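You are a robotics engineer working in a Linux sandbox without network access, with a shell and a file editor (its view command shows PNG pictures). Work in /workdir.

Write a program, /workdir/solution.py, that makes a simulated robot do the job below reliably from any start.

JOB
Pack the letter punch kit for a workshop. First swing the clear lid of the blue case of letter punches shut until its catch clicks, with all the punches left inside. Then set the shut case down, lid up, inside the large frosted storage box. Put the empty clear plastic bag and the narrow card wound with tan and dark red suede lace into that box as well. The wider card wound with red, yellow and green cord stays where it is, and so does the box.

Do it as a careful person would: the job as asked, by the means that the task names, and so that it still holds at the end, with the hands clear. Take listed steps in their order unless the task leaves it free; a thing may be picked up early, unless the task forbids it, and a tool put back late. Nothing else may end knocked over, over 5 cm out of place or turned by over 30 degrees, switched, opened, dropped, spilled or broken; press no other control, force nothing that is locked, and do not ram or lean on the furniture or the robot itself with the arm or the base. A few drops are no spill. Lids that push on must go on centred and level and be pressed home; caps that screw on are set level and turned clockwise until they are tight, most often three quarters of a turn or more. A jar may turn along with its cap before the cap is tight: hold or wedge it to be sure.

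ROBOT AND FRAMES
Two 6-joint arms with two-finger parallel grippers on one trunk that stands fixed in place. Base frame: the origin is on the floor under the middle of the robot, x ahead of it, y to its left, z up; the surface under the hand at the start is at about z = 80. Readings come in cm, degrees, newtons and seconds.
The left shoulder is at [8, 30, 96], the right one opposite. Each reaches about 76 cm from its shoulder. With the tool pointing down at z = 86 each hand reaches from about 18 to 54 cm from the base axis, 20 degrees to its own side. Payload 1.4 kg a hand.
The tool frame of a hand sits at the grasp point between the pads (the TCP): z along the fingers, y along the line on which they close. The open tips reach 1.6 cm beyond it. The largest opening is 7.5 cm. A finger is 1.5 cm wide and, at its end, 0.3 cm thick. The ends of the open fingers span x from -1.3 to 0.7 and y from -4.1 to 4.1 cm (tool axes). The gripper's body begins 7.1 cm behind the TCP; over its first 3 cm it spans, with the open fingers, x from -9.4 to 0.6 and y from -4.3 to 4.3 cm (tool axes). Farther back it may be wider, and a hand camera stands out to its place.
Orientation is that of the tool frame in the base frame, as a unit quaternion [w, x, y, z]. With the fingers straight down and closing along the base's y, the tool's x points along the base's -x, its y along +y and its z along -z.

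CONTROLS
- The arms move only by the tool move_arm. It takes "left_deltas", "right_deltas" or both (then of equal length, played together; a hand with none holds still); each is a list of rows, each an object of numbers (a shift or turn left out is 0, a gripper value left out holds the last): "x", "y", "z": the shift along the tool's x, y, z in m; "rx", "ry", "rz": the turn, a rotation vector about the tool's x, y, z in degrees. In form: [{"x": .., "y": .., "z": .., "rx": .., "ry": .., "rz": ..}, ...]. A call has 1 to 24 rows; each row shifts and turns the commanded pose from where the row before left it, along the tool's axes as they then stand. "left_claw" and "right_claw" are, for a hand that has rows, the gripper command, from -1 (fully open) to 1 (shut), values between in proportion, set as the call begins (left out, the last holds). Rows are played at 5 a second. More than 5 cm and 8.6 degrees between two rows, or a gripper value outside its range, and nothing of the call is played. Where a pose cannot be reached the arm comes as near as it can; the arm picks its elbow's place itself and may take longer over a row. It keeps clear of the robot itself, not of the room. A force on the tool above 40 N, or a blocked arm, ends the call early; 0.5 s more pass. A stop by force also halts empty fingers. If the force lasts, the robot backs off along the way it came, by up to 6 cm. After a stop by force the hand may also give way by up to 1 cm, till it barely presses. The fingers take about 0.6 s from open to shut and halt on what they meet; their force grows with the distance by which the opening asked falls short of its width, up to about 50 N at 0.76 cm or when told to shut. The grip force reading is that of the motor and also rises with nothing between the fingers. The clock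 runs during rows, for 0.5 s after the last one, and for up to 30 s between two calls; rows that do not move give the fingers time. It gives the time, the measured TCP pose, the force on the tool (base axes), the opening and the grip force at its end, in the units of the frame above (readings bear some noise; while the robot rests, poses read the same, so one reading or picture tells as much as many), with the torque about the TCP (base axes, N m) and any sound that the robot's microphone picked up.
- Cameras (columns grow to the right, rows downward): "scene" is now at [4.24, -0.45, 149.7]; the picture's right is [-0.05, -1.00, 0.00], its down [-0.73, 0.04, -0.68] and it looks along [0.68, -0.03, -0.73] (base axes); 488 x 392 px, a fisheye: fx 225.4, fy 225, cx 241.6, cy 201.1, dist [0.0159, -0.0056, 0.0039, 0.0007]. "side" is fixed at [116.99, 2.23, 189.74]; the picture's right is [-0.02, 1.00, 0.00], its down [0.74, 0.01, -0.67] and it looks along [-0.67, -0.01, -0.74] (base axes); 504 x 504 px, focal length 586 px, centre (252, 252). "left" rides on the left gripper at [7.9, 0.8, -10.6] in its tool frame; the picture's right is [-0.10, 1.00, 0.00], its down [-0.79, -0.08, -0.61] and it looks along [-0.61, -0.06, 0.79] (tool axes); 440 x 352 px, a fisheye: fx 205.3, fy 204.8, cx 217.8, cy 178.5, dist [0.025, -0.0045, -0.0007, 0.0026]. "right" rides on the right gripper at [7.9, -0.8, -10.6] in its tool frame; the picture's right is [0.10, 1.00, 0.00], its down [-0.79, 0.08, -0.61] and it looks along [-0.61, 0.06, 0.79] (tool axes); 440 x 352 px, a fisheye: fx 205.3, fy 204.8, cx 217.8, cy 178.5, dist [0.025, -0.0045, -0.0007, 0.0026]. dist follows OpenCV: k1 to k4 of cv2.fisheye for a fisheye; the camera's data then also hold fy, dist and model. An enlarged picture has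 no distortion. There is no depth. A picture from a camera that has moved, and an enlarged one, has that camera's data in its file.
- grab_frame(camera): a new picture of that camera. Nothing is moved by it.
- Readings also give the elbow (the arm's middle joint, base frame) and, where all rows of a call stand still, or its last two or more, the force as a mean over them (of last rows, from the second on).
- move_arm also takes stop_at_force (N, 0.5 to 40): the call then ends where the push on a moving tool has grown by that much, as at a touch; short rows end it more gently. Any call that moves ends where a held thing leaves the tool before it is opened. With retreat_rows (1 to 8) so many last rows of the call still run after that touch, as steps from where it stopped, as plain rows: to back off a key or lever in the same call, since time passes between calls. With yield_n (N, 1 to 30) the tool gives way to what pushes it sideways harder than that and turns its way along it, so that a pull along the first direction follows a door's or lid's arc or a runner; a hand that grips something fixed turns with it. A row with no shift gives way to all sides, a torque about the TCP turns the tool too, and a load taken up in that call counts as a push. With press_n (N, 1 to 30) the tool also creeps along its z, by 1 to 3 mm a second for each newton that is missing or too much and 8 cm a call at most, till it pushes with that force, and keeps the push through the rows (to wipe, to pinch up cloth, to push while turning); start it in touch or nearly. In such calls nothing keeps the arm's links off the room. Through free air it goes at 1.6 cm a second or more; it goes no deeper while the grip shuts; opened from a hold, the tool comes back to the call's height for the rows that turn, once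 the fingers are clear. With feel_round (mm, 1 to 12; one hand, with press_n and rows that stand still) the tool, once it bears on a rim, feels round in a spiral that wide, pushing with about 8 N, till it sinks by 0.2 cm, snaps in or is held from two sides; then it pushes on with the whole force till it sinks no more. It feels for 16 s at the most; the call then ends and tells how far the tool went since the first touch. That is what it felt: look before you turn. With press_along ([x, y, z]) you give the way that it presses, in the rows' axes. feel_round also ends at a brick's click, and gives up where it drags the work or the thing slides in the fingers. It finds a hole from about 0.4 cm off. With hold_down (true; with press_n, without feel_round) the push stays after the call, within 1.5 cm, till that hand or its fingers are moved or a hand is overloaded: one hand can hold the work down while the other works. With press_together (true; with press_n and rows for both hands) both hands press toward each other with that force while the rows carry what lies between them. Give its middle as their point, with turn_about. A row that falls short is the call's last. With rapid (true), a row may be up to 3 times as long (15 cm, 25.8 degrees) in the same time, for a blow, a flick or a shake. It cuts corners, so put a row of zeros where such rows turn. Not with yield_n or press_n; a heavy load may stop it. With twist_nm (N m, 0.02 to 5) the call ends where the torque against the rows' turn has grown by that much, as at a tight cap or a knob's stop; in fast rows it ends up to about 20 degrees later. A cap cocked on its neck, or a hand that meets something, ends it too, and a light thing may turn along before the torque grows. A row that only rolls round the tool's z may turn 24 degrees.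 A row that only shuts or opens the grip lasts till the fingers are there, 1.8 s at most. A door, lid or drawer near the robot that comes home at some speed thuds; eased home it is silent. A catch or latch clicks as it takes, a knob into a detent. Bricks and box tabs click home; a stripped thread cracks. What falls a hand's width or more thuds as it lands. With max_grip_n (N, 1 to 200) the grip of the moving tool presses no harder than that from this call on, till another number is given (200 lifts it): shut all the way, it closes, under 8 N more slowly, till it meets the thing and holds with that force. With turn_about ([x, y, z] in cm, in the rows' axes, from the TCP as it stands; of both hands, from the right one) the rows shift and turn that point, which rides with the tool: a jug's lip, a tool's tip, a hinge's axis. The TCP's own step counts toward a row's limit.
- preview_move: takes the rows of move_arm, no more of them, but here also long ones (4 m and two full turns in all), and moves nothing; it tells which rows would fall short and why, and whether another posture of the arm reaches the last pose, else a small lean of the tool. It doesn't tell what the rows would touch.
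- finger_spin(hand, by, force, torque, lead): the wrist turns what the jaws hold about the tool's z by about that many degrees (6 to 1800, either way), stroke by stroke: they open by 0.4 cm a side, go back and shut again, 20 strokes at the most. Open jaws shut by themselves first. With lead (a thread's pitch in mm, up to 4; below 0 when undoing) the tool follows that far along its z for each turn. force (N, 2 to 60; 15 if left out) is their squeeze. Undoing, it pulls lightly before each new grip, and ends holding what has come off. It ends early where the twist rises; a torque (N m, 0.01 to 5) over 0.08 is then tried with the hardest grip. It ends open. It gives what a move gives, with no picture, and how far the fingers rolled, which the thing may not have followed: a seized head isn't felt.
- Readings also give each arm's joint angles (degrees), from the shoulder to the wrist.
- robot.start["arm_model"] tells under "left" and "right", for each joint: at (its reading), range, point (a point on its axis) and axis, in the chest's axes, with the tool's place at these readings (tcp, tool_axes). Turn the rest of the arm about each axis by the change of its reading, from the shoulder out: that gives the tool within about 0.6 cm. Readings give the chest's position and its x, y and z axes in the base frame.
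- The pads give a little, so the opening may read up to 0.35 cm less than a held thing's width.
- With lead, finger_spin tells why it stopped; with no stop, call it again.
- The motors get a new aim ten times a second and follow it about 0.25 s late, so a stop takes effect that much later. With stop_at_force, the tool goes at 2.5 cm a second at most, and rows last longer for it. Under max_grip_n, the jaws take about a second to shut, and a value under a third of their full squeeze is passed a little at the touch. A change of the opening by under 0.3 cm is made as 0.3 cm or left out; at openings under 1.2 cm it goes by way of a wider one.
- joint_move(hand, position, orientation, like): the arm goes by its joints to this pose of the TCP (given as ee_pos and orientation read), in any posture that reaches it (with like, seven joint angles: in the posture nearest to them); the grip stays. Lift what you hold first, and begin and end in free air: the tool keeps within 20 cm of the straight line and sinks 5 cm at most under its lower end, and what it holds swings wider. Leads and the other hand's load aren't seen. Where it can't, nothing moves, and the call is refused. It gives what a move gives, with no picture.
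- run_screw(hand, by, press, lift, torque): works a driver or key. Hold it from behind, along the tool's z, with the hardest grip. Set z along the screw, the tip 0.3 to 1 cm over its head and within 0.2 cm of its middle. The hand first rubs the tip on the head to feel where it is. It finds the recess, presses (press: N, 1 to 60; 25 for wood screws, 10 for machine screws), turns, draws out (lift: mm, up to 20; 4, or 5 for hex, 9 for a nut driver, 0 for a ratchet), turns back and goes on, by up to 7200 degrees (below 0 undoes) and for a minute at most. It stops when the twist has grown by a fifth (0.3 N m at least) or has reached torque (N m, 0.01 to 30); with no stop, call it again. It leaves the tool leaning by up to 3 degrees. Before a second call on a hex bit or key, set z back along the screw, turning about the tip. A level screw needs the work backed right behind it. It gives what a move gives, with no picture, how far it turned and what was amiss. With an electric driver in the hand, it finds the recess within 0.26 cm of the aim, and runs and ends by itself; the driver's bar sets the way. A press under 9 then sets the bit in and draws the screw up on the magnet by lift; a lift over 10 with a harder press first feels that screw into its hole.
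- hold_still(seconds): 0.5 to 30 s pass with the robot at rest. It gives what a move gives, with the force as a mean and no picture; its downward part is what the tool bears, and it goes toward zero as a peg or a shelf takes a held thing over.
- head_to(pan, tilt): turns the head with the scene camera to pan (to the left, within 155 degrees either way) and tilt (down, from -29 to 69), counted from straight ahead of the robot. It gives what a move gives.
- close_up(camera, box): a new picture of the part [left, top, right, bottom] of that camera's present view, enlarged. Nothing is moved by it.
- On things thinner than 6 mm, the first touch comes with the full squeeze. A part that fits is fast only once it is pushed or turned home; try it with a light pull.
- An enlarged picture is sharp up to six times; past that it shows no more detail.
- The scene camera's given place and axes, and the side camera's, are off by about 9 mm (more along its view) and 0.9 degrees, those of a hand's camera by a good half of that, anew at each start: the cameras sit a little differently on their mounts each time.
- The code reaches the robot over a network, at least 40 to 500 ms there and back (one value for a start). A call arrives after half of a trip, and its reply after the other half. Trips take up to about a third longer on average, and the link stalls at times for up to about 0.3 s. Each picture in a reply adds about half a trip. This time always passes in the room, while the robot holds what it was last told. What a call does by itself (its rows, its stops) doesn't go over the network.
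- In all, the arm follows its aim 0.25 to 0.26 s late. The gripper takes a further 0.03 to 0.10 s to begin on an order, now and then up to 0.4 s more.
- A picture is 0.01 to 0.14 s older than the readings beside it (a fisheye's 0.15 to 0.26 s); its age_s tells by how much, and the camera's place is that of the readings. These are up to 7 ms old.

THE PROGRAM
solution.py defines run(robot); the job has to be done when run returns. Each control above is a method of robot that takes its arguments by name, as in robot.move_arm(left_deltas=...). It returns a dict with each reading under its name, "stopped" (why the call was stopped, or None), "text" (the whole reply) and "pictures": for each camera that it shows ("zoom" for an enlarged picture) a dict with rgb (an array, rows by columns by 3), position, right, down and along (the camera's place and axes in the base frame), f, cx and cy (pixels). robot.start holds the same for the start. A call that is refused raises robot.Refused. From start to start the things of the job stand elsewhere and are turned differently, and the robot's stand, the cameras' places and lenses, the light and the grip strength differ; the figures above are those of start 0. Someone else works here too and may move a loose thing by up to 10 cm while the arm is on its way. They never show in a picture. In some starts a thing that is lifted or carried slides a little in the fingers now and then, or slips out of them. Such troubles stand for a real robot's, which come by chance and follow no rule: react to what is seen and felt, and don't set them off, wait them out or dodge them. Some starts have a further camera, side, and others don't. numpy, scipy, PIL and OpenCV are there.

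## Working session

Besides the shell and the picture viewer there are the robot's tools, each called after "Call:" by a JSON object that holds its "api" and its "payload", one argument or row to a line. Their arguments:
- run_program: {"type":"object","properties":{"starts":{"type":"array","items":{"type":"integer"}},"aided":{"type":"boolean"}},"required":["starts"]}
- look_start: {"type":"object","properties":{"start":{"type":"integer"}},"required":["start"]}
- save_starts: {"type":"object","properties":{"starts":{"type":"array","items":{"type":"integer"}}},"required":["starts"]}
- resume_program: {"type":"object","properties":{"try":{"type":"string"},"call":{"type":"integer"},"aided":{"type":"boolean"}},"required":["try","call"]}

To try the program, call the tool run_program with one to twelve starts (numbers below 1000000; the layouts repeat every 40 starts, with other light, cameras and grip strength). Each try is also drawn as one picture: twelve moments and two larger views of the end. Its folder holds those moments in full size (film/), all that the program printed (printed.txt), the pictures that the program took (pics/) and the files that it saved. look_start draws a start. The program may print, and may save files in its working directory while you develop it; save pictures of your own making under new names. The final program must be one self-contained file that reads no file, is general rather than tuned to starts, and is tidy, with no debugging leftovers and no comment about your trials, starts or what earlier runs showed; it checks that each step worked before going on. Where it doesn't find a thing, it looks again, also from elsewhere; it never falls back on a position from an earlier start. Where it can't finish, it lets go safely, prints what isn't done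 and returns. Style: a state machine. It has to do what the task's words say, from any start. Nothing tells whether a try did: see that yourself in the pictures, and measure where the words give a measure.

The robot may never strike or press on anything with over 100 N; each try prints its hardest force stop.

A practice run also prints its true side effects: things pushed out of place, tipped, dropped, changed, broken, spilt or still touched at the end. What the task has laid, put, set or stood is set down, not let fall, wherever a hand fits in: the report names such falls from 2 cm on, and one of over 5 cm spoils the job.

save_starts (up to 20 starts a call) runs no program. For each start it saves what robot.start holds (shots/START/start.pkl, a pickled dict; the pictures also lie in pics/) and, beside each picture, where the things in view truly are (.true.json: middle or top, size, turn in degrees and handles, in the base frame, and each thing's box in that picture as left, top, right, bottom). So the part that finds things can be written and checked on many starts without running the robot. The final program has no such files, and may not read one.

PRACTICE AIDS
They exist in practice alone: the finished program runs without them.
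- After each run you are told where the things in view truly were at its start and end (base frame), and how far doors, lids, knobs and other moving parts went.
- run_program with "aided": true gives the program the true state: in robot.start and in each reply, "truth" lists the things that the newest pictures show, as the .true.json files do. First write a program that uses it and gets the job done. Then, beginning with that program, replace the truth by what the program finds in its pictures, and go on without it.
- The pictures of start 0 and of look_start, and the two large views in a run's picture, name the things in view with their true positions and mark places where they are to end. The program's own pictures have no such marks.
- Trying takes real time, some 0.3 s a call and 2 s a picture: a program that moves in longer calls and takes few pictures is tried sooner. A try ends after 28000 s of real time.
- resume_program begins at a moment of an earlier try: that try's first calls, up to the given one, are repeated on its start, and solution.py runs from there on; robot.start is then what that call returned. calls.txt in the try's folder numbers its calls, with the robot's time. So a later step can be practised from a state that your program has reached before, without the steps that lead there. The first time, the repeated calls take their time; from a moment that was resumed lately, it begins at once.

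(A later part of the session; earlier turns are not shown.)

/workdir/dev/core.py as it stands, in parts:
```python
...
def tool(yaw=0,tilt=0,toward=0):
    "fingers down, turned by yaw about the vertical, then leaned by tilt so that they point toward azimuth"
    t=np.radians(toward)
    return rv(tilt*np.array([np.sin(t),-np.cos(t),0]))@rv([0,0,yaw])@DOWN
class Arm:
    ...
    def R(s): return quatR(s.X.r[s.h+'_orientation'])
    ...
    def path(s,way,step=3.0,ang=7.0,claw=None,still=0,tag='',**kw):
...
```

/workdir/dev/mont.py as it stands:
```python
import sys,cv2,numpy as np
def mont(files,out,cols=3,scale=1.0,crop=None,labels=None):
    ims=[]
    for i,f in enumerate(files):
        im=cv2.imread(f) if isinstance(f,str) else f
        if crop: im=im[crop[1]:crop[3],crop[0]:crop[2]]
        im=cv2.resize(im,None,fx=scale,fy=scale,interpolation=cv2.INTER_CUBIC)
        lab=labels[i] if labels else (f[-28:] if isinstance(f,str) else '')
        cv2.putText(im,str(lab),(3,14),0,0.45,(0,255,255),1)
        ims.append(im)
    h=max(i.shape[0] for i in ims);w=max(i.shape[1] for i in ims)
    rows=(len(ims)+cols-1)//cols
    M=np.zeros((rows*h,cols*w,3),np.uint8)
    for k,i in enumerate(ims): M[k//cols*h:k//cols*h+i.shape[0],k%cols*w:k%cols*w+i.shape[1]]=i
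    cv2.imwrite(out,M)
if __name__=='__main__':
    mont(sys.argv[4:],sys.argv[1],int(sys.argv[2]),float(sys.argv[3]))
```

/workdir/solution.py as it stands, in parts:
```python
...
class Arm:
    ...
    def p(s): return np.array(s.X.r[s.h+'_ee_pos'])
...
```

```bash
cd /workdir; mkdir -p dev/src
cat > dev/src/a_geometry.py <<'E'
from dataclasses import dataclass, field

import cv2
import numpy as np
from scipy import ndimage, optimize
from scipy.spatial.transform import Rotation

# All lengths are in cm and all angles in degrees, in the base frame unless said otherwise.
TABLE_Z = 80.0
UP = np.array([0.0, 0.0, 1.0])
FINGERS_DOWN = np.diag([-1.0, 1.0, -1.0])


# ---------------------------------------------------------------- geometry

def rot(vector):
    return Rotation.from_rotvec(vector, degrees=True).as_matrix()


def rotvec(matrix):
    return Rotation.from_matrix(matrix).as_rotvec(degrees=True)


def heading(yaw):
    return np.array([np.cos(np.radians(yaw)), np.sin(np.radians(yaw)), 0.0])


def azimuth(vector):
    return float(np.degrees(np.arctan2(vector[1], vector[0])))


def wrap(angle, period=360.0):
    return (angle + period / 2) % period - period / 2


def tool_axes(yaw, tilt=0.0):
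    """Fingers down with the hand camera facing along yaw, then tipped forward by tilt."""
    return rot(yaw * UP) @ rot([0.0, -tilt, 0.0]) @ FINGERS_DOWN


@dataclass
class Pose:
    p: np.ndarray
    R: np.ndarray = field(default_factory=lambda: np.eye(3))

    @staticmethod
    def flat(x, y, z, yaw):
        return Pose(np.array([x, y, z], float), rot(yaw * UP))

    @property
    def yaw(self):
        return azimuth(self.R[:, 0])

    @property
    def slope(self):
        return float(np.degrees(np.arccos(np.clip(self.R[2, 2], -1, 1))))

    def __call__(self, points):
        return np.asarray(points, float) @ self.R.T + self.p

    def __matmul__(self, other):
        return Pose(self(other.p), self.R @ other.R)

    def inverse(self):
        return Pose(-self.R.T @ self.p, self.R.T)

    def moved(self, shift, turn=(0.0, 0.0, 0.0)):
        return Pose(self.p + shift, rot(turn) @ self.R)

    def toward(self, other, share):
        return self.moved(share * (other.p - self.p), share * rotvec(other.R @ self.R.T))
E
cat > dev/src/b_arm.py <<'E'


# ---------------------------------------------------------------- arms

class Kinematics:
    """A base turn, three parallel pitch joints, a side swing and a roll."""

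    def __init__(self, model, chest):
        used = [i for i, axis in enumerate(model["axis"]) if any(axis)]
        self.at = np.array(model["at"])[used]
        self.low, self.high = np.array(model["range"])[used].T
        self.points = np.array(model["point"])[used] + chest
        self.axes = np.array(model["axis"])[used]
        self.axes /= np.linalg.norm(self.axes, axis=1, keepdims=True)
        self.tool = Pose(np.array(model["tcp"]) + chest,
                         Rotation.from_matrix(np.array(model["tool_axes"]).T).as_matrix())
        self.base = self.points[0]
        wrist = self.points[5] + self.axes[5] * ((self.points[4] - self.points[5]) @ self.axes[5])
        self.wrist = self.tool.inverse()(wrist)
        bearing, hand, swing, roll, centre = self._split(self.tool.p, self.tool.R)
        outward = heading(np.degrees(bearing))
        shoulder, elbow, joint = [(q - self.base) @ outward + 1j * q[2] for q in self.points[1:4]]
        self.shoulder = shoulder
        self.lengths = np.abs([elbow - shoulder, joint - elbow, centre - joint])
        self.signs = np.sign([self.axes[0, 2], 1, 1, 1, self.axes[4] @ outward,
                              self.axes[5] @ self.tool.R[:, 2]])
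        self.offsets = self.at - self.signs * self._angles(self.tool.p, self.tool.R)

    def _split(self, p, R):
        wrist = p + R @ self.wrist - self.base * [1, 1, 0]
        bearing = np.arctan2(wrist[..., 1], wrist[..., 0])
        c, s = np.cos(bearing)[..., None], np.sin(bearing)[..., None]
        out, side = c * R[..., 0, :] + s * R[..., 1, :], c * R[..., 1, :] - s * R[..., 0, :]
        hand = np.arctan2(R[..., 2, 2], out[..., 2])
        hand = np.where(hand > np.pi / 2, hand - 2 * np.pi, hand)
        centre = np.hypot(wrist[..., 0], wrist[..., 1]) + 1j * wrist[..., 2]
        return bearing, hand, np.arcsin(np.clip(side[..., 2], -1, 1)), np.arctan2(side[..., 0], side[..., 1]), centre

    def _angles(self, p, R):
        bearing, hand, swing, roll, centre = self._split(p, R)
        upper, fore, last = self.lengths
        span = centre - last * np.exp(1j * hand) - self.shoulder
        cosine = (np.abs(span) ** 2 - upper ** 2 - fore ** 2) / (2 * upper * fore)
        bend = np.arccos(np.clip(cosine, -1, 1))
        lift = np.angle(span) + np.arctan2(fore * np.sin(bend), upper + fore * np.cos(bend))
        return np.degrees(np.stack([bearing, -lift, bend, lift - bend - hand, swing, roll], -1))

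    def joints(self, p, R):
        return self.offsets + self.signs * self._angles(p, R)

    def margin(self, p, R):
        """Degrees that the joint nearest to a limit (or to a stretched elbow) has left."""
        q = self.joints(p, R)
        room = np.minimum(q - self.low, self.high - q)
        room[..., 2] = np.minimum(room[..., 2], self._angles(p, R)[..., 2] - 12.0)
        return room.min(-1)

    def pose(self, joints):
        chain = Pose(np.zeros(3))
        for axis, point, angle in zip(self.axes, self.points, joints - self.at):
            turn = rot(axis * angle)
            chain = chain @ Pose(point - turn @ point, turn)
        return chain @ self.tool
E
cat > dev/t_kin.py <<'E'
import pickle,glob
exec(open('src/a_geometry.py').read()+open('src/b_arm.py').read())
rng=np.random.default_rng(0)
for s in (0,6,23):
  d=pickle.load(open(f'../shots/{s}/start.pkl','rb'))
  for h in('left','right'):
    K=Kinematics(d['arm_model'][h],np.array(d['chest position']))
    E=[]
    for i in range(300):
        q=K.at+rng.uniform(-1,1,6)*[70,30,40,25,50,100]
        P=K.pose(q);E.append(K.joints(P.p,P.R)-q)
    print(s,h,np.abs(E).max(0).round(2),K.signs,K.lengths.round(2),K.wrist.round(2),K.offsets.round(1))
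E
cd dev; python3 t_kin.py
```

```text
0 left [0.   0.01 0.02 0.02 0.01 0.01] [-1.  1.  1.  1.  1. -1.] [26.4  25.22  7.4 ] [ -4.4   -0.   -16.63] [ -0.   90.   13.8 -13.8  90.   -0. ]
0 right [0.   0.01 0.02 0.02 0.01 0.01] [ 1.  1.  1.  1. -1.  1.] [26.4  25.22  7.4 ] [ -4.4   -0.   -16.63] [ -0.   90.   13.8 -13.7  90.   -0. ]
6 left [0.01 0.01 0.02 0.01 0.02 0.01] [-1.  1.  1.  1.  1. -1.] [26.4  25.23  7.4 ] [-4.410e+00  1.000e-02 -1.662e+01] [  0.   90.   13.8 -13.8  90.    0. ]
6 right [0.01 0.01 0.01 0.01 0.02 0.01] [ 1.  1.  1.  1. -1.  1.] [26.39 25.22  7.39] [ -4.4    0.   -16.63] [  0.   90.   13.8 -13.8  90.    0. ]
23 left [0.   0.01 0.02 0.02 0.01 0.01] [-1.  1.  1.  1.  1. -1.] [26.4  25.22  7.4 ] [-4.390e+00  1.000e-02 -1.662e+01] [  0.   90.   13.7 -13.8  90.    0. ]
23 right [0.   0.78 1.59 0.82 0.   0.  ] [ 1.  1.  1.  1. -1.  1.] [26.4  25.23  7.41] [ -4.39  -0.   -16.62] [ -0.   90.   13.7 -13.8  90.   -0. ]
```

```bash
cd /workdir; cat >> dev/src/b_arm.py <<'E'

    def leaned(self, pose, angle):
        """The pose with the fingers tipped away from the arm's base."""
        return pose.moved(0.0, angle * heading(azimuth(pose.p - self.base) - 90))

    def least_lean(self, pose, room=5.0, headroom=0.0):
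        angles = np.arange(0.0, 62.0, 2.0)
        turns = rot(angles[:, None] * heading(azimuth(pose.p - self.base) - 90))
        fits = np.flatnonzero(self.margin(pose.p + headroom * UP, turns @ pose.R) >= room)
        return angles[fits[0]] if fits.size else None


class Link:
    """The robot's controls together with the latest readings."""

    def __init__(self, robot):
        self.robot = robot
        self.readings = robot.start
        self.clicks = 0

    def call(self, control, **arguments):
        reply = getattr(self.robot, control)(**arguments)
        if "clock" in reply:
            self.readings = reply
            self.clicks += any(line.startswith("heard") and "click" in line
                               for line in reply["text"].splitlines())
        return reply

    def picture(self, camera, box=None):
        if box is None:
            return Picture(self.call("grab_frame", camera=camera)["pictures"][camera])
        return Picture(self.call("close_up", camera=camera, box=box)["pictures"]["zoom"])


class Hand:
    def __init__(self, link, side):
        self.link, self.side = link, side
        self.sign = 1 if side == "left" else -1
        self.arm = Kinematics(link.readings["arm_model"][side], np.array(link.readings["chest position"]))
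        self.aim = self.pose
        self.rest = Pose(self.arm.base * [1, 1, 0] + 28 * heading(65 * self.sign) + 100 * UP,
                         tool_axes(65 * self.sign))

    @property
    def pose(self):
        w, x, y, z = self.link.readings[self.side + "_orientation"]
        return Pose(np.array(self.link.readings[self.side + "_ee_pos"]),
                    Rotation.from_quat([x, y, z, w]).as_matrix())

    @property
    def width(self):
        return self.link.readings[self.side + "_width"]

    def _play(self, poses, still, **options):
        rows = []
        for pose in poses:
            step = self.aim.inverse() @ pose
            rows.append(dict(zip(("x", "y", "z", "rx", "ry", "rz"), map(float, [*step.p / 100, *rotvec(step.R)]))))
            self.aim = pose
        reply = self.link.call("move_arm", **{self.side + "_deltas": rows + [{}] * still}, **options)
        if reply["stopped"]:
            self.aim = self.pose
        return not reply["stopped"]

    def follow(self, poses, speed=4.0, still=0, **options):
        """Go through the poses, easing in and out; speed is in cm a row. False if stopped."""
        way = [self.aim, *poses]
        costs = [max(np.linalg.norm(b.p - a.p) / speed,
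                     np.linalg.norm(rotvec(b.R @ a.R.T)) / min(7.5, 3.5 * speed), 1e-6)
                 for a, b in zip(way, way[1:])]
        marks = np.r_[0.0, np.cumsum(costs)]
        calls = int(np.ceil(marks[-1] / 18))
        count = int(np.ceil(marks[-1] / calls + 1.6))
        pace = np.minimum(1.0, 0.4 * np.minimum(np.arange(1, count + 1), np.arange(count, 0, -1)))
        for call in range(calls):
            places = np.interp((call + np.cumsum(pace) / pace.sum()) * marks[-1] / calls, marks, range(len(way)))
            legs = np.minimum(places.astype(int), len(way) - 2)
            steps = [way[i].toward(way[i + 1], place - i) for i, place in zip(legs, places)]
            if not self._play(steps, still, **options):
                return False
        return True

    def grip(self, opening, force=200):
        claw = float(np.clip(1 - opening / 3.75, -1, 1))
        self._play([], 6, **{self.side + "_claw": claw, "max_grip_n": force})
        return self.width

    def column(self, start, height, headroom=0.0):
        """Poses straight up from start, leaning outward just as much as the reach needs."""
        poses, lean = [], 0.0
        for z in np.linspace(start.p[2], height, int(abs(height - start.p[2]) / 1.5) + 2)[1:]:
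            pose = Pose(np.r_[start.p[:2], z], start.R)
            lean = max(lean, self.arm.least_lean(pose, headroom=headroom) or 0.0)
            poses.append(self.arm.leaned(pose, lean))
        return poses

    def rise(self, height, **options):
        return self.aim.p[2] > height - 0.3 or self.follow(self.column(self.aim, height), **options)

    def swing(self, goal):
        """Poses from the present aim to goal by the joints, never sagging between the two."""
        first, last = (self.arm.joints(pose.p, pose.R) for pose in (self.aim, goal))
        poses = []
        for share in np.linspace(0, 1, 12)[1:-1]:
            pose = self.arm.pose(first + share * (last - first))
            pose.p[2] = self.aim.p[2] + share * (goal.p[2] - self.aim.p[2])
            poses.append(pose)
        return poses + [goal]

    def park(self):
        if np.linalg.norm(self.aim.p - self.rest.p) > 1.0:
            self.rise(TRAVEL_Z)
            self.follow(self.swing(self.rest))
E
sed -i 's/^UP = /TRAVEL_Z = 96.0\nUP = /' dev/src/a_geometry.py
cat > dev/src/c_picture.py <<'E'


# ---------------------------------------------------------------- pictures

class Picture:
    def __init__(self, data):
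        self.rgb = data["rgb"].astype(np.float32)
        self.camera = Pose(np.array(data["position"]),
                           Rotation.from_matrix(np.array([data["right"], data["down"], data["along"]]).T).as_matrix())
        self.focal = np.array([data["f"], data.get("fy", data["f"])])
        self.centre = np.array([data["cx"], data["cy"]])
        self.fisheye = data["dist"] if data.get("model") == "fisheye" else None

    def project(self, points):
        local = self.camera.inverse()(points)
        if self.fisheye is None:
            return self.centre + self.focal * local[..., :2] / local[..., 2:]
        radius = np.maximum(np.linalg.norm(local[..., :2], axis=-1, keepdims=True), 1e-9)
        angle = np.arctan2(radius, local[..., 2:])
        bent = angle * np.polyval([*self.fisheye[::-1], 1.0], angle ** 2)
        return self.centre + self.focal * local[..., :2] * bent / radius
E
cat > dev/dbg.py <<'E'


import pickle as _pk, os as _os
_LOG=[]
def log(*a):
    with open('log.txt','a') as f: print(*a,file=f)
_call=Link.call
def _logged(self,control,**kw):
    r=_call(self,control,**kw)
    self.n=getattr(self,'n',0)+1
    if r.get('truth'): self.truth=r['truth']
    if r.get('pictures'):
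        tag=getattr(self,'tag','')
        _pk.dump({'pic':list(r['pictures'].values())[0],'cam':kw['camera'],'read':{k:v for k,v in self.readings.items() if k not in('pictures','text','truth','arm_model')},'truth':r.get('truth')},open(f'p{self.n:03d}_{kw["camera"]}{tag}.pkl','wb'))
    if control=='move_arm':
        h='left' if 'left_deltas' in kw else 'right'
        ex=[l for l in r['text'].split('\n') if not l.startswith(('left_','right_','chest','head','clock','left joints','right joints','truth'))]
        aim=getattr(self,'hands',{}).get(h)
        d='' if aim is None else f"lag={(aim.pose.p-aim.aim.p).round(2)} {rotvec(aim.pose.R@aim.aim.R.T).round(1)}"
        log(f"[{self.n}] t={r['clock']} {h} rows={len(kw[h+'_deltas'])} p={r[h+'_ee_pos']} {d} F={r[h+'_ft_force']} w={r[h+'_width']} g={r[h+'_finger_force']}",r['stopped'] or '',ex or '')
    return r
Link.call=_logged
_hinit=Hand.__init__
def _hi(self,link,side):
    _hinit(self,link,side); link.hands={**getattr(link,'hands',{}),side:self}
Hand.__init__=_hi
def truth(link,name):
    for t in getattr(link,'truth',link.robot.start.get('truth')):
        if t['name']==name and 'centre' in t: return t
E
cat > dev/build.sh <<'E'
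#!/bin/bash
cat /workdir/dev/src/*.py "$@" > /workdir/solution.py; python3 -m py_compile /workdir/solution.py
E
chmod +x dev/build.sh
cat > dev/e5.py <<'E'
def run(robot):
    k=Link(robot);L=Hand(k,'left');R=Hand(k,'right')
    for h in(L,R):
        h.rise(TRAVEL_Z); k.picture(h.side); h.park(); k.picture(h.side)
    k.call('head_to',pan=0,tilt=60); full=k.picture('scene')
    def zoom(x0,x1,y0,y1,z1,tag):
        u=full.project(np.array([[x,y,z] for x in(x0,x1) for y in(y0,y1) for z in(80,z1)]))
        k.tag=tag;return k.picture('scene',[int(v) for v in(*u.min(0),*u.max(0))])
    T={n:truth(k,n) for n in('letter punch case','frosted storage box','clear cord bag','suede lace card')}
    zoom(24,62,-76,0,91,'_R');zoom(24,62,-30,30,86,'_M');zoom(22,62,10,66,84,'_L')
    for n,(dx,dy,z),tag in zip(T,((12,14,90),(16,20,91),(12,12,84),(10,10,83)),('_case','_box','_bag','_card')):
        if T[n]: x,y,_=T[n]['centre'];zoom(x-dx,x+dx,y-dy,y+dy,z,tag)
E
dev/build.sh dev/dbg.py dev/e5.py
```

```text
(no output)
```

Call:
{"api": "run_program", "payload": {
  "starts": [3,14,23],
  "aided": true
}}

```text
start 3: the program ran to its end; ended at 14 s after 17 calls; force stops 0; side effects: none; picture: runs/008_start3/film.png
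truly, at the start (base frame, cm): punch case lid middle [49.1, -15.0, 85.7], turned to 105.0 degrees (shut 0.0, open 105.0); letter punch case middle [42.3, -15.0, 81.4], turned -90.0 degrees; frosted storage box top [37.8, -55.5, 80.3], turned 85.0 degrees; clear cord bag middle [42.5, 4.0, 81.2]; frosted storage box middle [37.8, -55.5, 85.2], turned 85.0 degrees; suede lace card middle [48.9, 23.7, 81.2], turned 69.0 degrees; letter punch middle [40.5, -22.5, 82.6], turned -90.0 degrees; letter punch middle [42.5, -22.5, 82.6], turned -90.0 degrees; letter punch middle [40.5, -21.0, 82.6], turned -90.0 degrees; letter punch middle [42.5, -21.0, 82.6], turned -90.0 degrees; letter punch middle [40.5, -19.5, 82.6], turned -90.0 degrees; letter punch middle [42.5, -19.5, 82.6], turned -90.0 degrees; letter punch middle [44.5, -19.5, 82.6], turned -90.0 degrees; letter punch middle [40.5, -18.0, 82.6], turned -90.0 degrees; letter punch middle [42.5, -18.0, 82.6], turned -90.0 degrees; letter punch middle [44.5, -18.0, 82.6], turned -90.0 degrees
truly, at the end (base frame, cm): punch case lid middle [49.1, -15.0, 85.7], turned to 105.0 degrees (shut 0.0, open 105.0); letter punch case middle [42.3, -15.0, 81.4], turned -90.0 degrees; frosted storage box top [37.8, -55.5, 80.3], turned 85.0 degrees; clear cord bag middle [42.5, 4.0, 81.2]; frosted storage box middle [37.8, -55.5, 85.2], turned 85.0 degrees; suede lace card middle [48.9, 23.7, 81.2], turned 69.0 degrees; letter punch middle [40.5, -22.5, 82.6], turned -90.0 degrees; letter punch middle [42.5, -22.5, 82.6], turned -90.0 degrees; letter punch middle [40.5, -21.0, 82.6], turned -90.0 degrees; spray bottle trigger middle [61.5, 61.2, 102.5], turned to -0.0 degrees (shut 0.0, open 20.0); spray bottle middle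 [61.5, 57.5, 93.5], turned -90.0 degrees; letter punch middle [42.5, -21.0, 82.6], turned -90.0 degrees; letter punch middle [44.5, -22.5, 82.6], turned -90.0 degrees; letter punch middle [40.5, -19.5, 82.6], turned -90.0 degrees
truly, parts that move: punch case lid turns from 0 (shut) to 105 (open) degrees: 105 at the start, 105 to 105 on the way, 105 at the end; spray bottle trigger turns from 0 (shut) to 20 (open) degrees: -0 at the start, -0 to -0 on the way, -0 at the end

start 14: the program ran to its end; ended at 15 s after 17 calls; force stops 0; side effects: none; picture: runs/008_start14/film.png
truly, at the start (base frame, cm): punch case lid middle [49.1, 10.0, 85.7], turned to 105.0 degrees (shut 0.0, open 105.0); letter punch case middle [42.3, 10.0, 81.4], turned -90.0 degrees; frosted storage box top [39.9, -19.5, 80.3], turned 119.0 degrees; clear cord bag middle [42.5, 29.0, 81.2]; frosted storage box middle [39.9, -19.5, 85.2], turned 119.0 degrees; suede lace card middle [35.1, 55.6, 81.2], turned 104.0 degrees; letter punch middle [40.5, 17.5, 82.6], turned -90.0 degrees; letter punch middle [42.5, 17.5, 82.6], turned -90.0 degrees; letter punch middle [44.5, 17.5, 82.6], turned -90.0 degrees; letter punch middle [40.5, 16.0, 82.6], turned -90.0 degrees; letter punch middle [42.5, 16.0, 82.6], turned -90.0 degrees; letter punch middle [44.5, 16.0, 82.6], turned -90.0 degrees; letter punch middle [40.5, 14.5, 82.6], turned -90.0 degrees; letter punch middle [42.5, 14.5, 82.6], turned -90.0 degrees; letter punch middle [44.5, 14.5, 82.6], turned -90.0 degrees; letter punch middle [40.5, 13.0, 82.6], turned -90.0 degrees
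truly, at the end (base frame, cm): punch case lid middle [49.1, 10.0, 85.7], turned to 105.0 degrees (shut 0.0, open 105.0); letter punch case middle [42.3, 10.0, 81.4], turned -90.0 degrees; frosted storage box top [39.9, -19.5, 80.3], turned 119.0 degrees; clear cord bag middle [42.5, 29.0, 81.2]; frosted storage box middle [39.9, -19.5, 85.2], turned 119.0 degrees; suede lace card middle [35.1, 55.6, 81.2], turned 104.0 degrees
truly, parts that move: punch case lid turns from 0 (shut) to 105 (open) degrees: 105 at the start, 105 to 105 on the way, 105 at the end; coil winder crank turns from 0 (shut) to 360 (open) degrees: 0 at the start, 0 to 0 on the way, 0 at the end

start 23: the program ran to its end; ended at 12 s after 17 calls; force stops 0; side effects: none; picture: runs/008_start23/film.png
truly, at the start (base frame, cm): punch case lid middle [49.1, 10.0, 85.7], turned to 105.0 degrees (shut 0.0, open 105.0); letter punch case middle [42.3, 10.0, 81.4], turned -90.0 degrees; frosted storage box top [37.2, -17.5, 80.3], turned 94.0 degrees; clear cord bag middle [42.5, 29.0, 81.2]; frosted storage box middle [37.2, -17.5, 85.2], turned 94.0 degrees; suede lace card middle [46.8, 52.7, 81.2], turned 156.0 degrees; letter punch middle [40.5, 17.5, 82.6], turned -90.0 degrees; letter punch middle [42.5, 17.5, 82.6], turned -90.0 degrees; letter punch middle [44.5, 17.5, 82.6], turned -90.0 degrees; letter punch middle [40.5, 16.0, 82.6], turned -90.0 degrees; letter punch middle [42.5, 16.0, 82.6], turned -90.0 degrees; letter punch middle [44.5, 16.0, 82.6], turned -90.0 degrees; letter punch middle [40.5, 14.5, 82.6], turned -90.0 degrees; letter punch middle [42.5, 14.5, 82.6], turned -90.0 degrees; letter punch middle [44.5, 14.5, 82.6], turned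 -90.0 degrees; letter punch middle [40.5, 13.0, 82.6], turned -90.0 degrees
truly, at the end (base frame, cm): punch case lid middle [49.1, 10.0, 85.7], turned to 105.0 degrees (shut 0.0, open 105.0); letter punch case middle [42.3, 10.0, 81.4], turned -90.0 degrees; frosted storage box top [37.2, -17.5, 80.3], turned 94.0 degrees; clear cord bag middle [42.5, 29.0, 81.2]; frosted storage box middle [37.2, -17.5, 85.2], turned 94.0 degrees; suede lace card middle [46.8, 52.7, 81.2], turned 156.0 degrees
truly, parts that move: punch case lid turns from 0 (shut) to 105 (open) degrees: 105 at the start, 105 to 105 on the way, 105 at the end; coil winder crank turns from 0 (shut) to 360 (open) degrees: 0 at the start, 0 to 0 on the way, 0 at the end; copper wire reel turns from 0 (shut) to 360 (open) degrees: 0 at the start, 0 to 0 on the way, 0 at the end; punch guide turns from 0 (shut) to 100 (open) degrees: -0 at the start, -0 to -0 on the way, -0 at the end
```

```bash
cd /workdir; cat runs/008_start23/log.txt; cat > dev/pm.py <<'E'
import sys,pickle,glob
from mont import mont
fs=sys.argv[4:]
mont([pickle.load(open(f,'rb'))['pic']['rgb'][:,:,::-1].copy() for f in fs],sys.argv[1],int(sys.argv[2]),float(sys.argv[3]),labels=[f.split('runs/')[-1][:-4] for f in fs])
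E
python3 dev/pm.py view/a.png 5 0.7 $(for s in 3 14 23; do ls runs/008_start$s/p0{10_scene,11*,13*,15*,03*}.pkl 2>/dev/null; ls runs/008_start$s/p002*; done | head -15)
```

```text
[1] t=1.4 left rows=4 p=[39.38, 30.11, 95.37] lag=[-0.16 -0.05 -0.63] [0.1 0.9 0. ] F=[0.7, 0.3, -3.4] w=7.49 g=0.0  
[3] t=4.4 left rows=11 p=[18.06, 55.46, 99.82] lag=[ 0.23  0.08 -0.18] [ 0.2  0.1 -0.1] F=[0.2, -1.9, -1.6] w=7.49 g=0.0  
[5] t=6.0 right rows=4 p=[49.68, -30.17, 95.48] lag=[ 0.14  0.01 -0.52] [ 0.   0.7 -0.1] F=[7.7, -0.6, 2.2] w=7.49 g=0.1  
[7] t=9.4 right rows=13 p=[18.11, -55.64, 99.68] lag=[ 0.28 -0.26 -0.32] [-0.1  0.1  0. ] F=[2.7, -4.0, 2.3] w=7.49 g=0.1  
```

View /workdir/view/a.png

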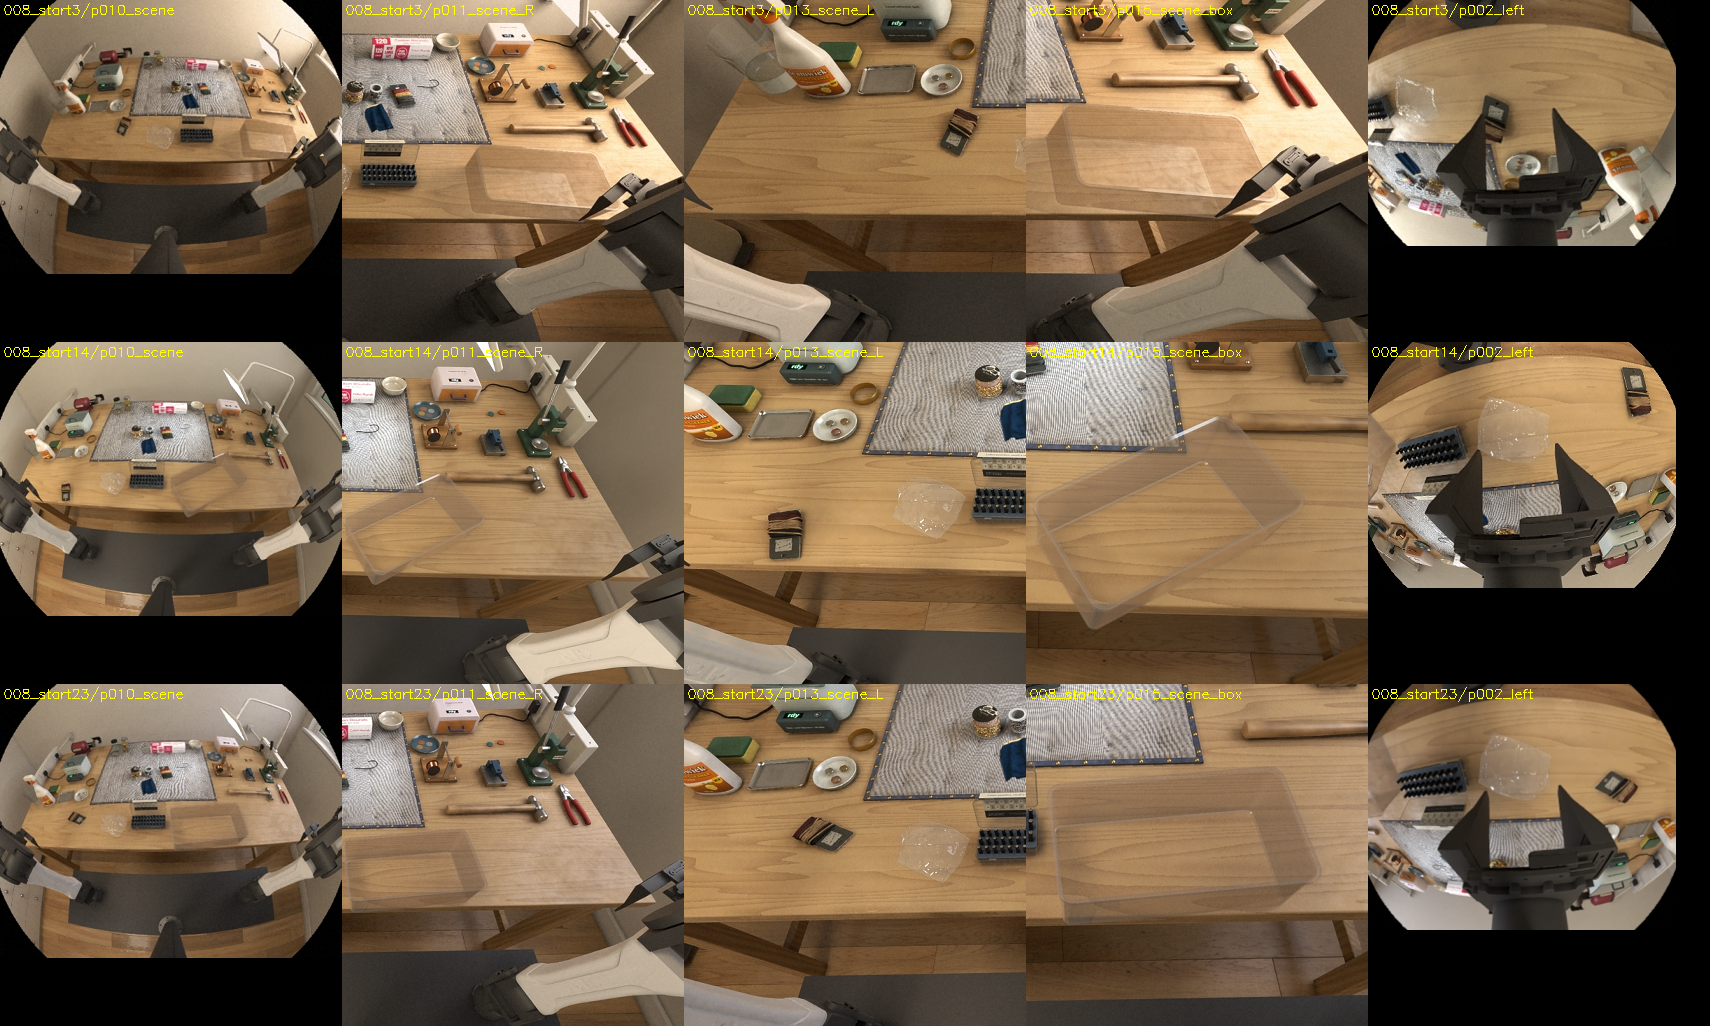

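```bash
cd /workdir; sed -i 's/heading(65 \* self.sign)/heading(80 * self.sign)/; s/tool_axes(65 \* self.sign)/tool_axes(80 * self.sign)/' dev/src/b_arm.py
cat > dev/src/e_plan.py <<'E'


# ---------------------------------------------------------------- planning

# Box: origin under its middle, y along its length. Half sizes are (across, along).
BOX_RIM_Z = 10.5
BOX_FLOOR_Z = 0.3
BOX_INNER_FLOOR = np.array([7.2, 15.0])
BOX_INNER_RIM = np.array([8.1, 15.85])
BOX_OUTER_RIM = np.array([8.65, 16.4])


@dataclass
class Kind:
    """How a thing is handled. Its origin lies under its middle and y runs along its length."""
    name: str
    half: tuple        # half width and half length
    height: float
    grip_z: float      # height of the grasp point over its underside
    grip_y: tuple      # grasp places along its length, the best first
    widths: tuple      # openings that show it to be in the fingers
    force: float
    release: float     # opening that lets it go
    drop_z: float      # height of the grasp point over the support when it is let go
    carry_z: float     # height of the grasp point in transit
    sag: float         # how far its weight pulls the hand down

    def grasps(self):
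        """Tool poses in the thing's frame, each with a cost."""
        rolls = (0, -7, 7) if self.sag == 0 else (0,)
        return [(Pose(np.array([0.0, y, self.grip_z]), rot([0, roll, 0]) @ tool_axes(yaw, tilt)),
                 0.1 * abs(y - self.grip_y[0]) + 0.006 * abs(tilt - 15) + 0.08 * abs(roll))
                for y in self.grip_y for yaw in (90, -90) for tilt in range(-5, 45, 5) for roll in rolls]


CASE = Kind("case", (3.7, 8.5), 5.65, 3.3, (0.0, -0.8, 0.8), (6.6, 7.4), 200, 7.5, 3.3, 96.5, 2.0)
BAG = Kind("bag", (6.0, 6.0), 4.0, 2.0, (0.0,), (0.05, 1.5), 200, 4.0, 3.6, 100.0, 0.0)
CARD = Kind("card", (3.2, 5.6), 2.4, 2.2, (-1.0, 0.0, -2.0), (5.2, 6.8), 12, 7.2, 2.2, 96.0, 0.0)
KINDS = (CASE, BAG, CARD)


def polyline(corners, spacing=1.2):
    corners = np.array(corners, float)
    return np.vstack([np.linspace(a, b, int(np.linalg.norm(b - a) / spacing) + 2)
                      for a, b in zip(corners, corners[1:])])


def hand_outline(opening):
    """Points on the outside of the fingers, body and camera, in the tool frame."""
    inner = opening / 2
    one_side = polyline([(0.8, inner + 0.3, 1.6), (0.5, inner + 2.7, -5.3), (0.5, inner + 2.7, -6.4),
                         (-9.9, inner + 2.5, -6.4), (-9.9, inner + 2.5, -5.2), (-5.5, inner + 2.0, -3.8),
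                         (-0.4, inner + 0.3, 1.6)], 1.6)
    one_side = np.vstack([one_side, [(-9.4, 4.3, -10.0), (0.6, 4.3, -10.0)]])
    camera = np.array([8.7, 0.0, -11.8]) + np.vstack([np.eye(3), -np.eye(3)]) * [1.8, 2.2, 1.8]
    return np.vstack([one_side, one_side * [1, -1, 1], camera, polyline([(-1, 0, -11.4), (7, 0, -11.2)], 2.0),
                      polyline([(-9.4, 0, -7), (-9.4, 0, -13), (-7.3, 0, -20)], 3.0)])


def outside(points, half):
    """Signed distance from a rectangle round the origin, measured along its axes."""
    return (np.abs(points[..., :2]) - half).max(-1)


@dataclass
class Bench:
    """What was seen last: the box, the things by name, and where the top is bare."""
    box: Pose = None
    things: dict = field(default_factory=dict)
    lid_angle: float = None
    is_bare: object = None

    def in_box(self, pose):
        return outside(self.box.inverse()(pose.p), BOX_INNER_FLOOR) < 0 and pose.p[2] < TABLE_Z + BOX_RIM_Z

    def clearance(self, points, inside, without=None):
        """Least distance of each set of points from the box, the table and the case."""
        local = self.box.inverse()(points)
        if inside:
            share = np.clip(local[..., 2:] / BOX_RIM_Z, 0, 1)
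            wall = -outside(local, BOX_INNER_FLOOR + share * (BOX_INNER_RIM - BOX_INNER_FLOOR))
        else:
            wall = outside(local, BOX_OUTER_RIM)
        gap = np.maximum(wall, local[..., 2] - BOX_RIM_Z)
        if without is not CASE and CASE.name in self.things:
            local = self.things[CASE.name].inverse()(points)
            gap = np.minimum(gap, np.maximum(outside(local, CASE.half), local[..., 2] - CASE.height))
        return gap.min(-1)


@dataclass
class Transfer:
    kind: Kind
    hand: Hand
    grasp: Pose
    source: Pose
    target: Pose
    into_box: bool


class Planner:
    """Chooses hand, grasp and place. A score is about the least clearance in cm; reach counts alike."""

    GOOD = 0.9
    USABLE = 0.2

    def __init__(self, hands):
        self.hands = hands

    @staticmethod
    def reach(hand, kind, p, R, straight):
        arm = hand.arm
        low = np.minimum(arm.margin(p, R), arm.margin(p + straight * UP, R))
        top = p * [1, 1, 0] + (kind.carry_z + kind.sag) * UP
        out = (p - arm.base) * [1, 1, 0]
        axis = np.cross(out / np.linalg.norm(out, axis=-1, keepdims=True), UP)
        high = np.max([arm.margin(top, rot(lean * axis) @ R) for lean in (0, 12, 24)], axis=0)
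        return np.minimum(low, high + 3) / 6

    def scores(self, bench, kind, hand, places, picking, inside):
        """Score of each grasp (columns) with the thing at each of the places (rows)."""
        grasps = kind.grasps()
        lift = 0.0 if picking else kind.drop_z - kind.grip_z
        p = np.vstack([place([g.p for g, _ in grasps]) for place in places]) + lift * UP
        R = np.vstack([place.R @ np.array([g.R for g, _ in grasps]) for place in places])
        straight = kind.height - kind.grip_z + 3.0 if picking else 3.0 + kind.sag
        score = np.minimum(self.reach(hand, kind, p, R, straight), 2.0)
        some = score > -0.5
        points = hand_outline(7.5 if picking else kind.release) @ R[some].transpose(0, 2, 1) + p[some, None]
        score[some] = np.minimum(score[some], bench.clearance(points, inside, kind))
        return score.reshape(len(places), -1) - [cost for _, cost in grasps]

    @staticmethod
    def box_places(bench, kind):
        """Places in the box with a cost each: the case at one end, the rest in the room that it leaves."""
        box = bench.box
        if kind is CASE:
            along = BOX_INNER_FLOOR[1] - CASE.half[1] - 0.5
            return [(box @ Pose.flat(0, end * along, BOX_FLOOR_Z, yaw + skew), 0.1 * abs(skew))
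                    for end in (1, -1) for yaw in (0, 180) for skew in (0, -6, 6)]
        case = bench.things[CASE.name]
        middle = box.inverse()(case.p)[1]
        end = -np.sign(middle) or 1.0
        near, far = end * middle + CASE.half[1], BOX_INNER_FLOOR[1] + 0.2
        places = []
        if far - near > 2 * CARD.half[1] or kind is BAG:
            shifts, skews = ((0.0, -1.0), (0, -15, 15)) if kind is BAG else ((0.0,), (0, -5, 5))
            places = [(box @ Pose.flat(0, end * ((near + far) / 2 + shift), BOX_FLOOR_Z, yaw + skew),
                       0.01 * abs(skew) + 0.1 * abs(shift))
                      for shift in shifts for yaw in (0, 180) for skew in skews]
        return places + [(case @ Pose.flat(0, 0, CASE.height, yaw), 1.6) for yaw in (0, 180)]

    def box_scores(self, bench, kind, hand):
        places, costs = zip(*self.box_places(bench, kind))
        return places, self.scores(bench, kind, hand, places, False, True) - np.array(costs)[:, None]

    def room_left(self, bench, case_place):
        """How well the card could be put in after the case has gone to this place."""
        later = Bench(bench.box, {CASE.name: case_place})
        return max(self.box_scores(later, CARD, hand)[1].max() for hand in self.hands)

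    @staticmethod
    def table_places(bench, kind):
        """Free places on the table where a thing may be passed on or gripped anew."""
        outline = polyline(np.array([(1, 1), (1, -1), (-1, -1), (-1, 1), (1, 1), (-1, -1)]) * kind.half, 2.0)
        outline = np.c_[outline, np.zeros(len(outline))]
        own = bench.things[kind.name].inverse()
        places = []
        for x in np.arange(28.0, 52.0, 3.0):
            for y in np.arange(-21.0, 22.0, 3.0):
                for yaw in range(0, 360 if kind is CARD else 180, 15):
                    place = Pose.flat(x, y, TABLE_Z, yaw)
                    points = place(outline)
                    if outside(bench.box.inverse()(points), BOX_OUTER_RIM).min() < 2.5:
                        continue
                    others = [(k, bench.things[k.name]) for k in KINDS if k is not kind and k.name in bench.things]
                    if any(outside(pose.inverse()(points), k.half).min() < 1.5 for k, pose in others):
                        continue
                    if (bench.is_bare(points) | (outside(own(points), kind.half) < 2.5)).all():
                        places.append(place)
        return places

    def plan(self, bench, kind):
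        """The next transfer of the thing: into the box if one hand can do that well, else to a better place."""
        source = bench.things[kind.name]
        sources = [source.moved(0, yaw * UP) for yaw in (range(0, 180, 15) if kind is BAG else (0,))]
        grasps = [grasp for grasp, _ in kind.grasps()]
        picks, puts, options = {}, {}, []
        for hand in self.hands:
            picks[hand] = self.scores(bench, kind, hand, sources, True, bench.in_box(source))
            places, put = self.box_scores(bench, kind, hand)
            if kind is CASE:
                put = np.minimum(put, [[self.room_left(bench, place) + 0.3] for place in places])
            puts[hand] = put.max(0)
            options.append(self.best(kind, hand, grasps, sources, picks[hand], places, put, True))
        score, transfer = max(options, key=lambda option: option[0])
        places = self.table_places(bench, kind) if score < self.GOOD else []
        if places:
            onward = np.max([np.minimum(self.scores(bench, kind, hand, places, True, False), puts[hand]).max(1)
                             for hand in self.hands], axis=0)
            useful = np.flatnonzero(onward > max(onward.max() - 0.3, score + 0.3))
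            places = [places[i] for i in useful]
            way = np.array([0.004 * np.linalg.norm(place.p - source.p) for place in places])
            for hand in self.hands if places else ():
                put = np.minimum(self.scores(bench, kind, hand, places, False, False), onward[useful, None] - 0.3)
                options.append(self.best(kind, hand, grasps, sources, picks[hand], places, put - way[:, None], False))
            score, transfer = max(options, key=lambda option: option[0])
        self.score = score
        return transfer if score > self.USABLE else None

    @staticmethod
    def best(kind, hand, grasps, sources, pick, places, put, into_box):
        first, second = pick.max(0), put.max(0)
        both = np.minimum(first, second)
        g = np.argmax(both + 0.1 * (first + second))
        return both[g], Transfer(kind, hand, grasps[g], sources[pick[:, g].argmax()],
                                 places[put[:, g].argmax()], into_box)
E
cat > dev/load.py <<'E'
import pickle,glob,json,os,time
_D=os.path.dirname(os.path.abspath(__file__))
for _f in sorted(glob.glob(_D+'/src/*.py')): exec(compile(open(_f).read(),_f,'exec'))
def truths(s):
    T={}
    for f in glob.glob(f'{_D}/../shots/{s%40}/pics/*.true.json'):
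        for t in json.load(open(f))['things']:
            if t['name']!='letter punch' and 'top' not in t: T[t['name']]=t
    return T
def bench_from(T):
    c=T['letter punch case'];b=T['frosted storage box'];k=T['suede lace card'];g=T['clear cord bag']
    case=Pose.flat(*c['centre'][:2],c['foot_top_z'][0],c['yaw']+90); case=case@Pose.flat(0.2,0,0,0)
    return Bench(Pose.flat(*b['centre'][:2],80,wrap(b['yaw']+90,180)),{'case':case,'bag':Pose.flat(*g['centre'][:2],80,0),'card':Pose.flat(*k['centre'][:2],k['foot_top_z'][0],k['yaw'])},T['punch case lid']['now'])
class FakeRobot:
    def __init__(s,n): s.start=pickle.load(open(f'{_D}/../shots/{n}/start.pkl','rb'))
E
cat > dev/t_plan.py <<'E'
from load import *
import sys
for s in map(int,sys.argv[1:]) if sys.argv[1:] else [i for i in range(40) if i!=26]:
    k=Link(FakeRobot(s));H=[Hand(k,'left'),Hand(k,'right')];B=bench_from(truths(s));cx=B.things['case'].p[0]
    B.is_bare=lambda P:np.abs(P[...,0]-cx)<12.5
    pl=Planner(H);o=[];t0=time.time()
    for kind in KINDS:
        for i in range(3):
            t=pl.plan(B,kind)
            if t is None: o.append(f'{kind.name}:NONE {pl.score:.1f}');break
            tp=t.target@t.grasp; tilt=np.degrees(np.arcsin(-(t.grasp.R[2,0])))
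            loc=B.box.inverse()(t.target.p)
            o.append(f"{kind.name}:{t.hand.side[0].upper()}{tilt:.0f}"+(f">{'+' if loc[1]>0 else '-'}{'TOP' if loc[2]>2 else ''}" if t.into_box else f"~({t.target.p[0]:.0f},{t.target.p[1]:.0f},{t.target.yaw:.0f})")+f" {pl.score:.1f}")
            B.things[kind.name]=t.target
            if t.into_box: break
    print(s,' | '.join(o),f'{time.time()-t0:.0f}s')
E
cd dev; python3 t_plan.py
```

```text
0 case:R15>+ 1.5 | bag:L15~(37,18,0) 1.6 | bag:R30>- 1.9 | card:L15~(37,12,-105) 1.1 | card:R-5>- 1.4 6s
1 case:L15~(43,6,120) 1.2 | case:R15>+ 1.5 | bag:L15~(37,18,0) 1.6 | bag:R30>- 1.9 | card:L15~(37,12,-105) 1.0 | card:R-5>- 1.4 7s
2 case:R15>+ 1.5 | bag:L15~(37,18,0) 1.6 | bag:R30>- 1.9 | card:L15~(37,12,-105) 1.0 | card:R-5>- 1.4 8s
3 case:R15>- 1.5 | bag:R10>+ 1.7 | card:L15~(37,12,30) 1.1 | card:R-0>+ 1.5 13s
4 case:R15>+ 1.1 | bag:L15~(37,18,0) 1.6 | bag:R30>- 1.9 | card:L15~(37,12,30) 1.0 | card:R-0>- 1.5 7s
5 case:R15>+ 1.5 | bag:L15~(37,18,0) 1.6 | bag:R30>- 1.9 | card:L15~(37,12,-105) 1.0 | card:R-5>- 1.4 8s
6 case:R15>+ 1.5 | bag:R30>- 1.9 | card:L15~(37,12,30) 1.1 | card:R-0>- 1.5 12s
7 case:L15~(43,6,120) 1.2 | case:R15>- 1.5 | bag:L15~(37,18,0) 1.6 | bag:R30>+ 1.9 | card:L15~(37,12,30) 1.0 | card:R-0>+ 1.5 8s
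8 case:R5>+ 1.4 | bag:R30>- 1.9 | card:L15~(34,12,-120) 1.0 | card:R-0>- 1.5 9s
9 case:R15>+ 1.5 | bag:L15~(34,21,150) 1.6 | bag:R30>- 1.9 | card:L15~(34,12,60) 1.1 | card:R-0>- 1.5 10s
10 case:R20>+ 1.4 | bag:L15~(46,12,150) 1.6 | bag:R30>- 1.9 | card:L15~(40,15,0) 0.9 | card:R25>- 1.3 8s
11 case:R5>+ 1.4 | bag:R30>- 1.9 | card:L15~(43,3,30) 1.1 | card:R-0>- 1.5 7s
12 case:R15>+ 1.5 | bag:R35>- 1.0 | card:L15~(37,12,-105) 1.1 | card:R-5>- 1.4 9s
13 case:R15>+ 1.5 | bag:L15~(34,21,150) 1.6 | bag:R30>- 1.9 | card:L15~(34,12,60) 1.0 | card:R-0>- 1.5 6s
14 case:L15~(40,9,135) 1.2 | case:R15>+ 1.5 | bag:L15~(37,18,0) 1.6 | bag:R30>- 1.9 | card:L15~(37,12,30) 1.0 | card:R-0>- 1.5 6s
15 case:R5>+ 1.4 | bag:R30>- 1.9 | card:L15~(34,12,-135) 1.1 | card:R-0>- 1.5 10s
16 case:L15~(43,6,120) 1.2 | case:R15>+ 1.5 | bag:L15~(37,18,0) 1.6 | bag:R30>- 1.9 | card:L15~(37,12,-105) 1.0 | card:R-5>- 1.4 7s
17 case:R15>+ 1.4 | bag:L15~(46,12,150) 1.6 | bag:R30>- 1.9 | card:L15~(40,3,0) 1.0 | card:R-0>- 1.5 6s
18 case:R5>+ 1.4 | bag:R30>- 1.9 | card:L15~(34,12,60) 1.1 | card:R-0>- 1.5 9s
19 case:R15>+ 1.5 | bag:L15~(37,18,0) 1.6 | bag:R30>- 1.9 | card:L15~(37,12,30) 1.0 | card:R-0>- 1.5 10s
20 case:R15>+ 1.5 | bag:R30>- 1.9 | card:L15~(43,6,-120) 1.1 | card:R-0>- 1.5 8s
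21 case:R30>+ 1.3 | bag:L15~(46,12,150) 1.6 | bag:R30>- 1.9 | card:L15~(43,6,-120) 1.1 | card:R-5>- 1.4 5s
22 case:R15>- 1.5 | bag:R10>+ 1.7 | card:L15~(37,12,-105) 1.1 | card:R-5>+ 1.4 13s
23 case:L40>- 1.1 | bag:L10>+ 1.7 | card:L15~(40,18,-30) 0.9 | card:R25>+ 1.3 5s
24 case:R15>+ 1.5 | bag:L15~(37,18,0) 1.6 | bag:R30>- 1.9 | card:L15~(37,12,-105) 1.0 | card:R-5>- 1.4 8s
25 case:R25>- 1.4 | bag:L15~(37,18,0) 1.6 | bag:R30>+ 1.9 | card:L15~(37,12,30) 1.0 | card:R-0>+ 1.5 7s
27 case:R15>+ 1.5 | bag:L15~(37,18,0) 1.6 | bag:R30>- 1.9 | card:L15~(37,12,30) 1.0 | card:R-0>- 1.5 9s
28 case:R15>- 1.5 | bag:R10>+ 1.7 | card:L15~(37,9,45) 1.1 | card:R-0>+ 1.5 13s
29 case:R15>+ 1.5 | bag:R35>- 1.0 | card:L15~(37,12,30) 1.0 | card:R-0>- 1.5 13s
30 case:R20>+ 1.4 | bag:L15~(46,12,150) 1.6 | bag:R30>- 1.9 | card:L15~(43,15,-60) 0.9 | card:R25>- 1.3 7s
31 case:R5>- 1.4 | bag:L15~(34,21,150) 1.6 | bag:R30>+ 1.9 | card:L15~(34,21,-45) 1.0 | card:R25>+ 1.3 6s
32 case:R15>+ 1.4 | bag:L15~(46,12,150) 1.6 | bag:R30>- 1.9 | card:L15~(43,3,30) 1.0 | card:R-0>- 1.5 6s
33 case:R15>+ 1.5 | bag:L15~(34,21,150) 1.6 | bag:R30>- 1.9 | card:L15~(34,12,-135) 1.1 | card:R-0>- 1.5 9s
34 case:R15>+ 1.5 | bag:L15~(37,18,0) 1.6 | bag:R30>- 1.9 | card:L15~(37,12,30) 1.0 | card:R-5>- 1.4 9s
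35 case:R5>- 1.4 | bag:R30>+ 1.9 | card:L15~(34,12,-135) 1.1 | card:R-0>+ 1.5 8s
36 case:R15>+ 1.5 | bag:L15~(37,18,0) 1.6 | bag:R30>- 1.9 | card:L15~(37,12,-105) 1.0 | card:R-5>- 1.4 8s
37 case:L15~(43,6,120) 1.2 | case:R15>- 1.5 | bag:L15~(37,18,0) 1.6 | bag:R30>+ 1.9 | card:L15~(37,12,-105) 1.0 | card:R-5>+ 1.4 7s
38 case:R20>+ 1.4 | bag:L15~(46,12,150) 1.6 | bag:R30>- 1.9 | card:L15~(43,6,-120) 1.0 | card:R-5>- 1.4 6s
39 case:R15>+ 1.5 | bag:L15~(37,18,0) 1.6 | bag:R30>- 1.9 | card:L15~(37,12,-105) 1.0 | card:R-5>- 1.4 7s
```

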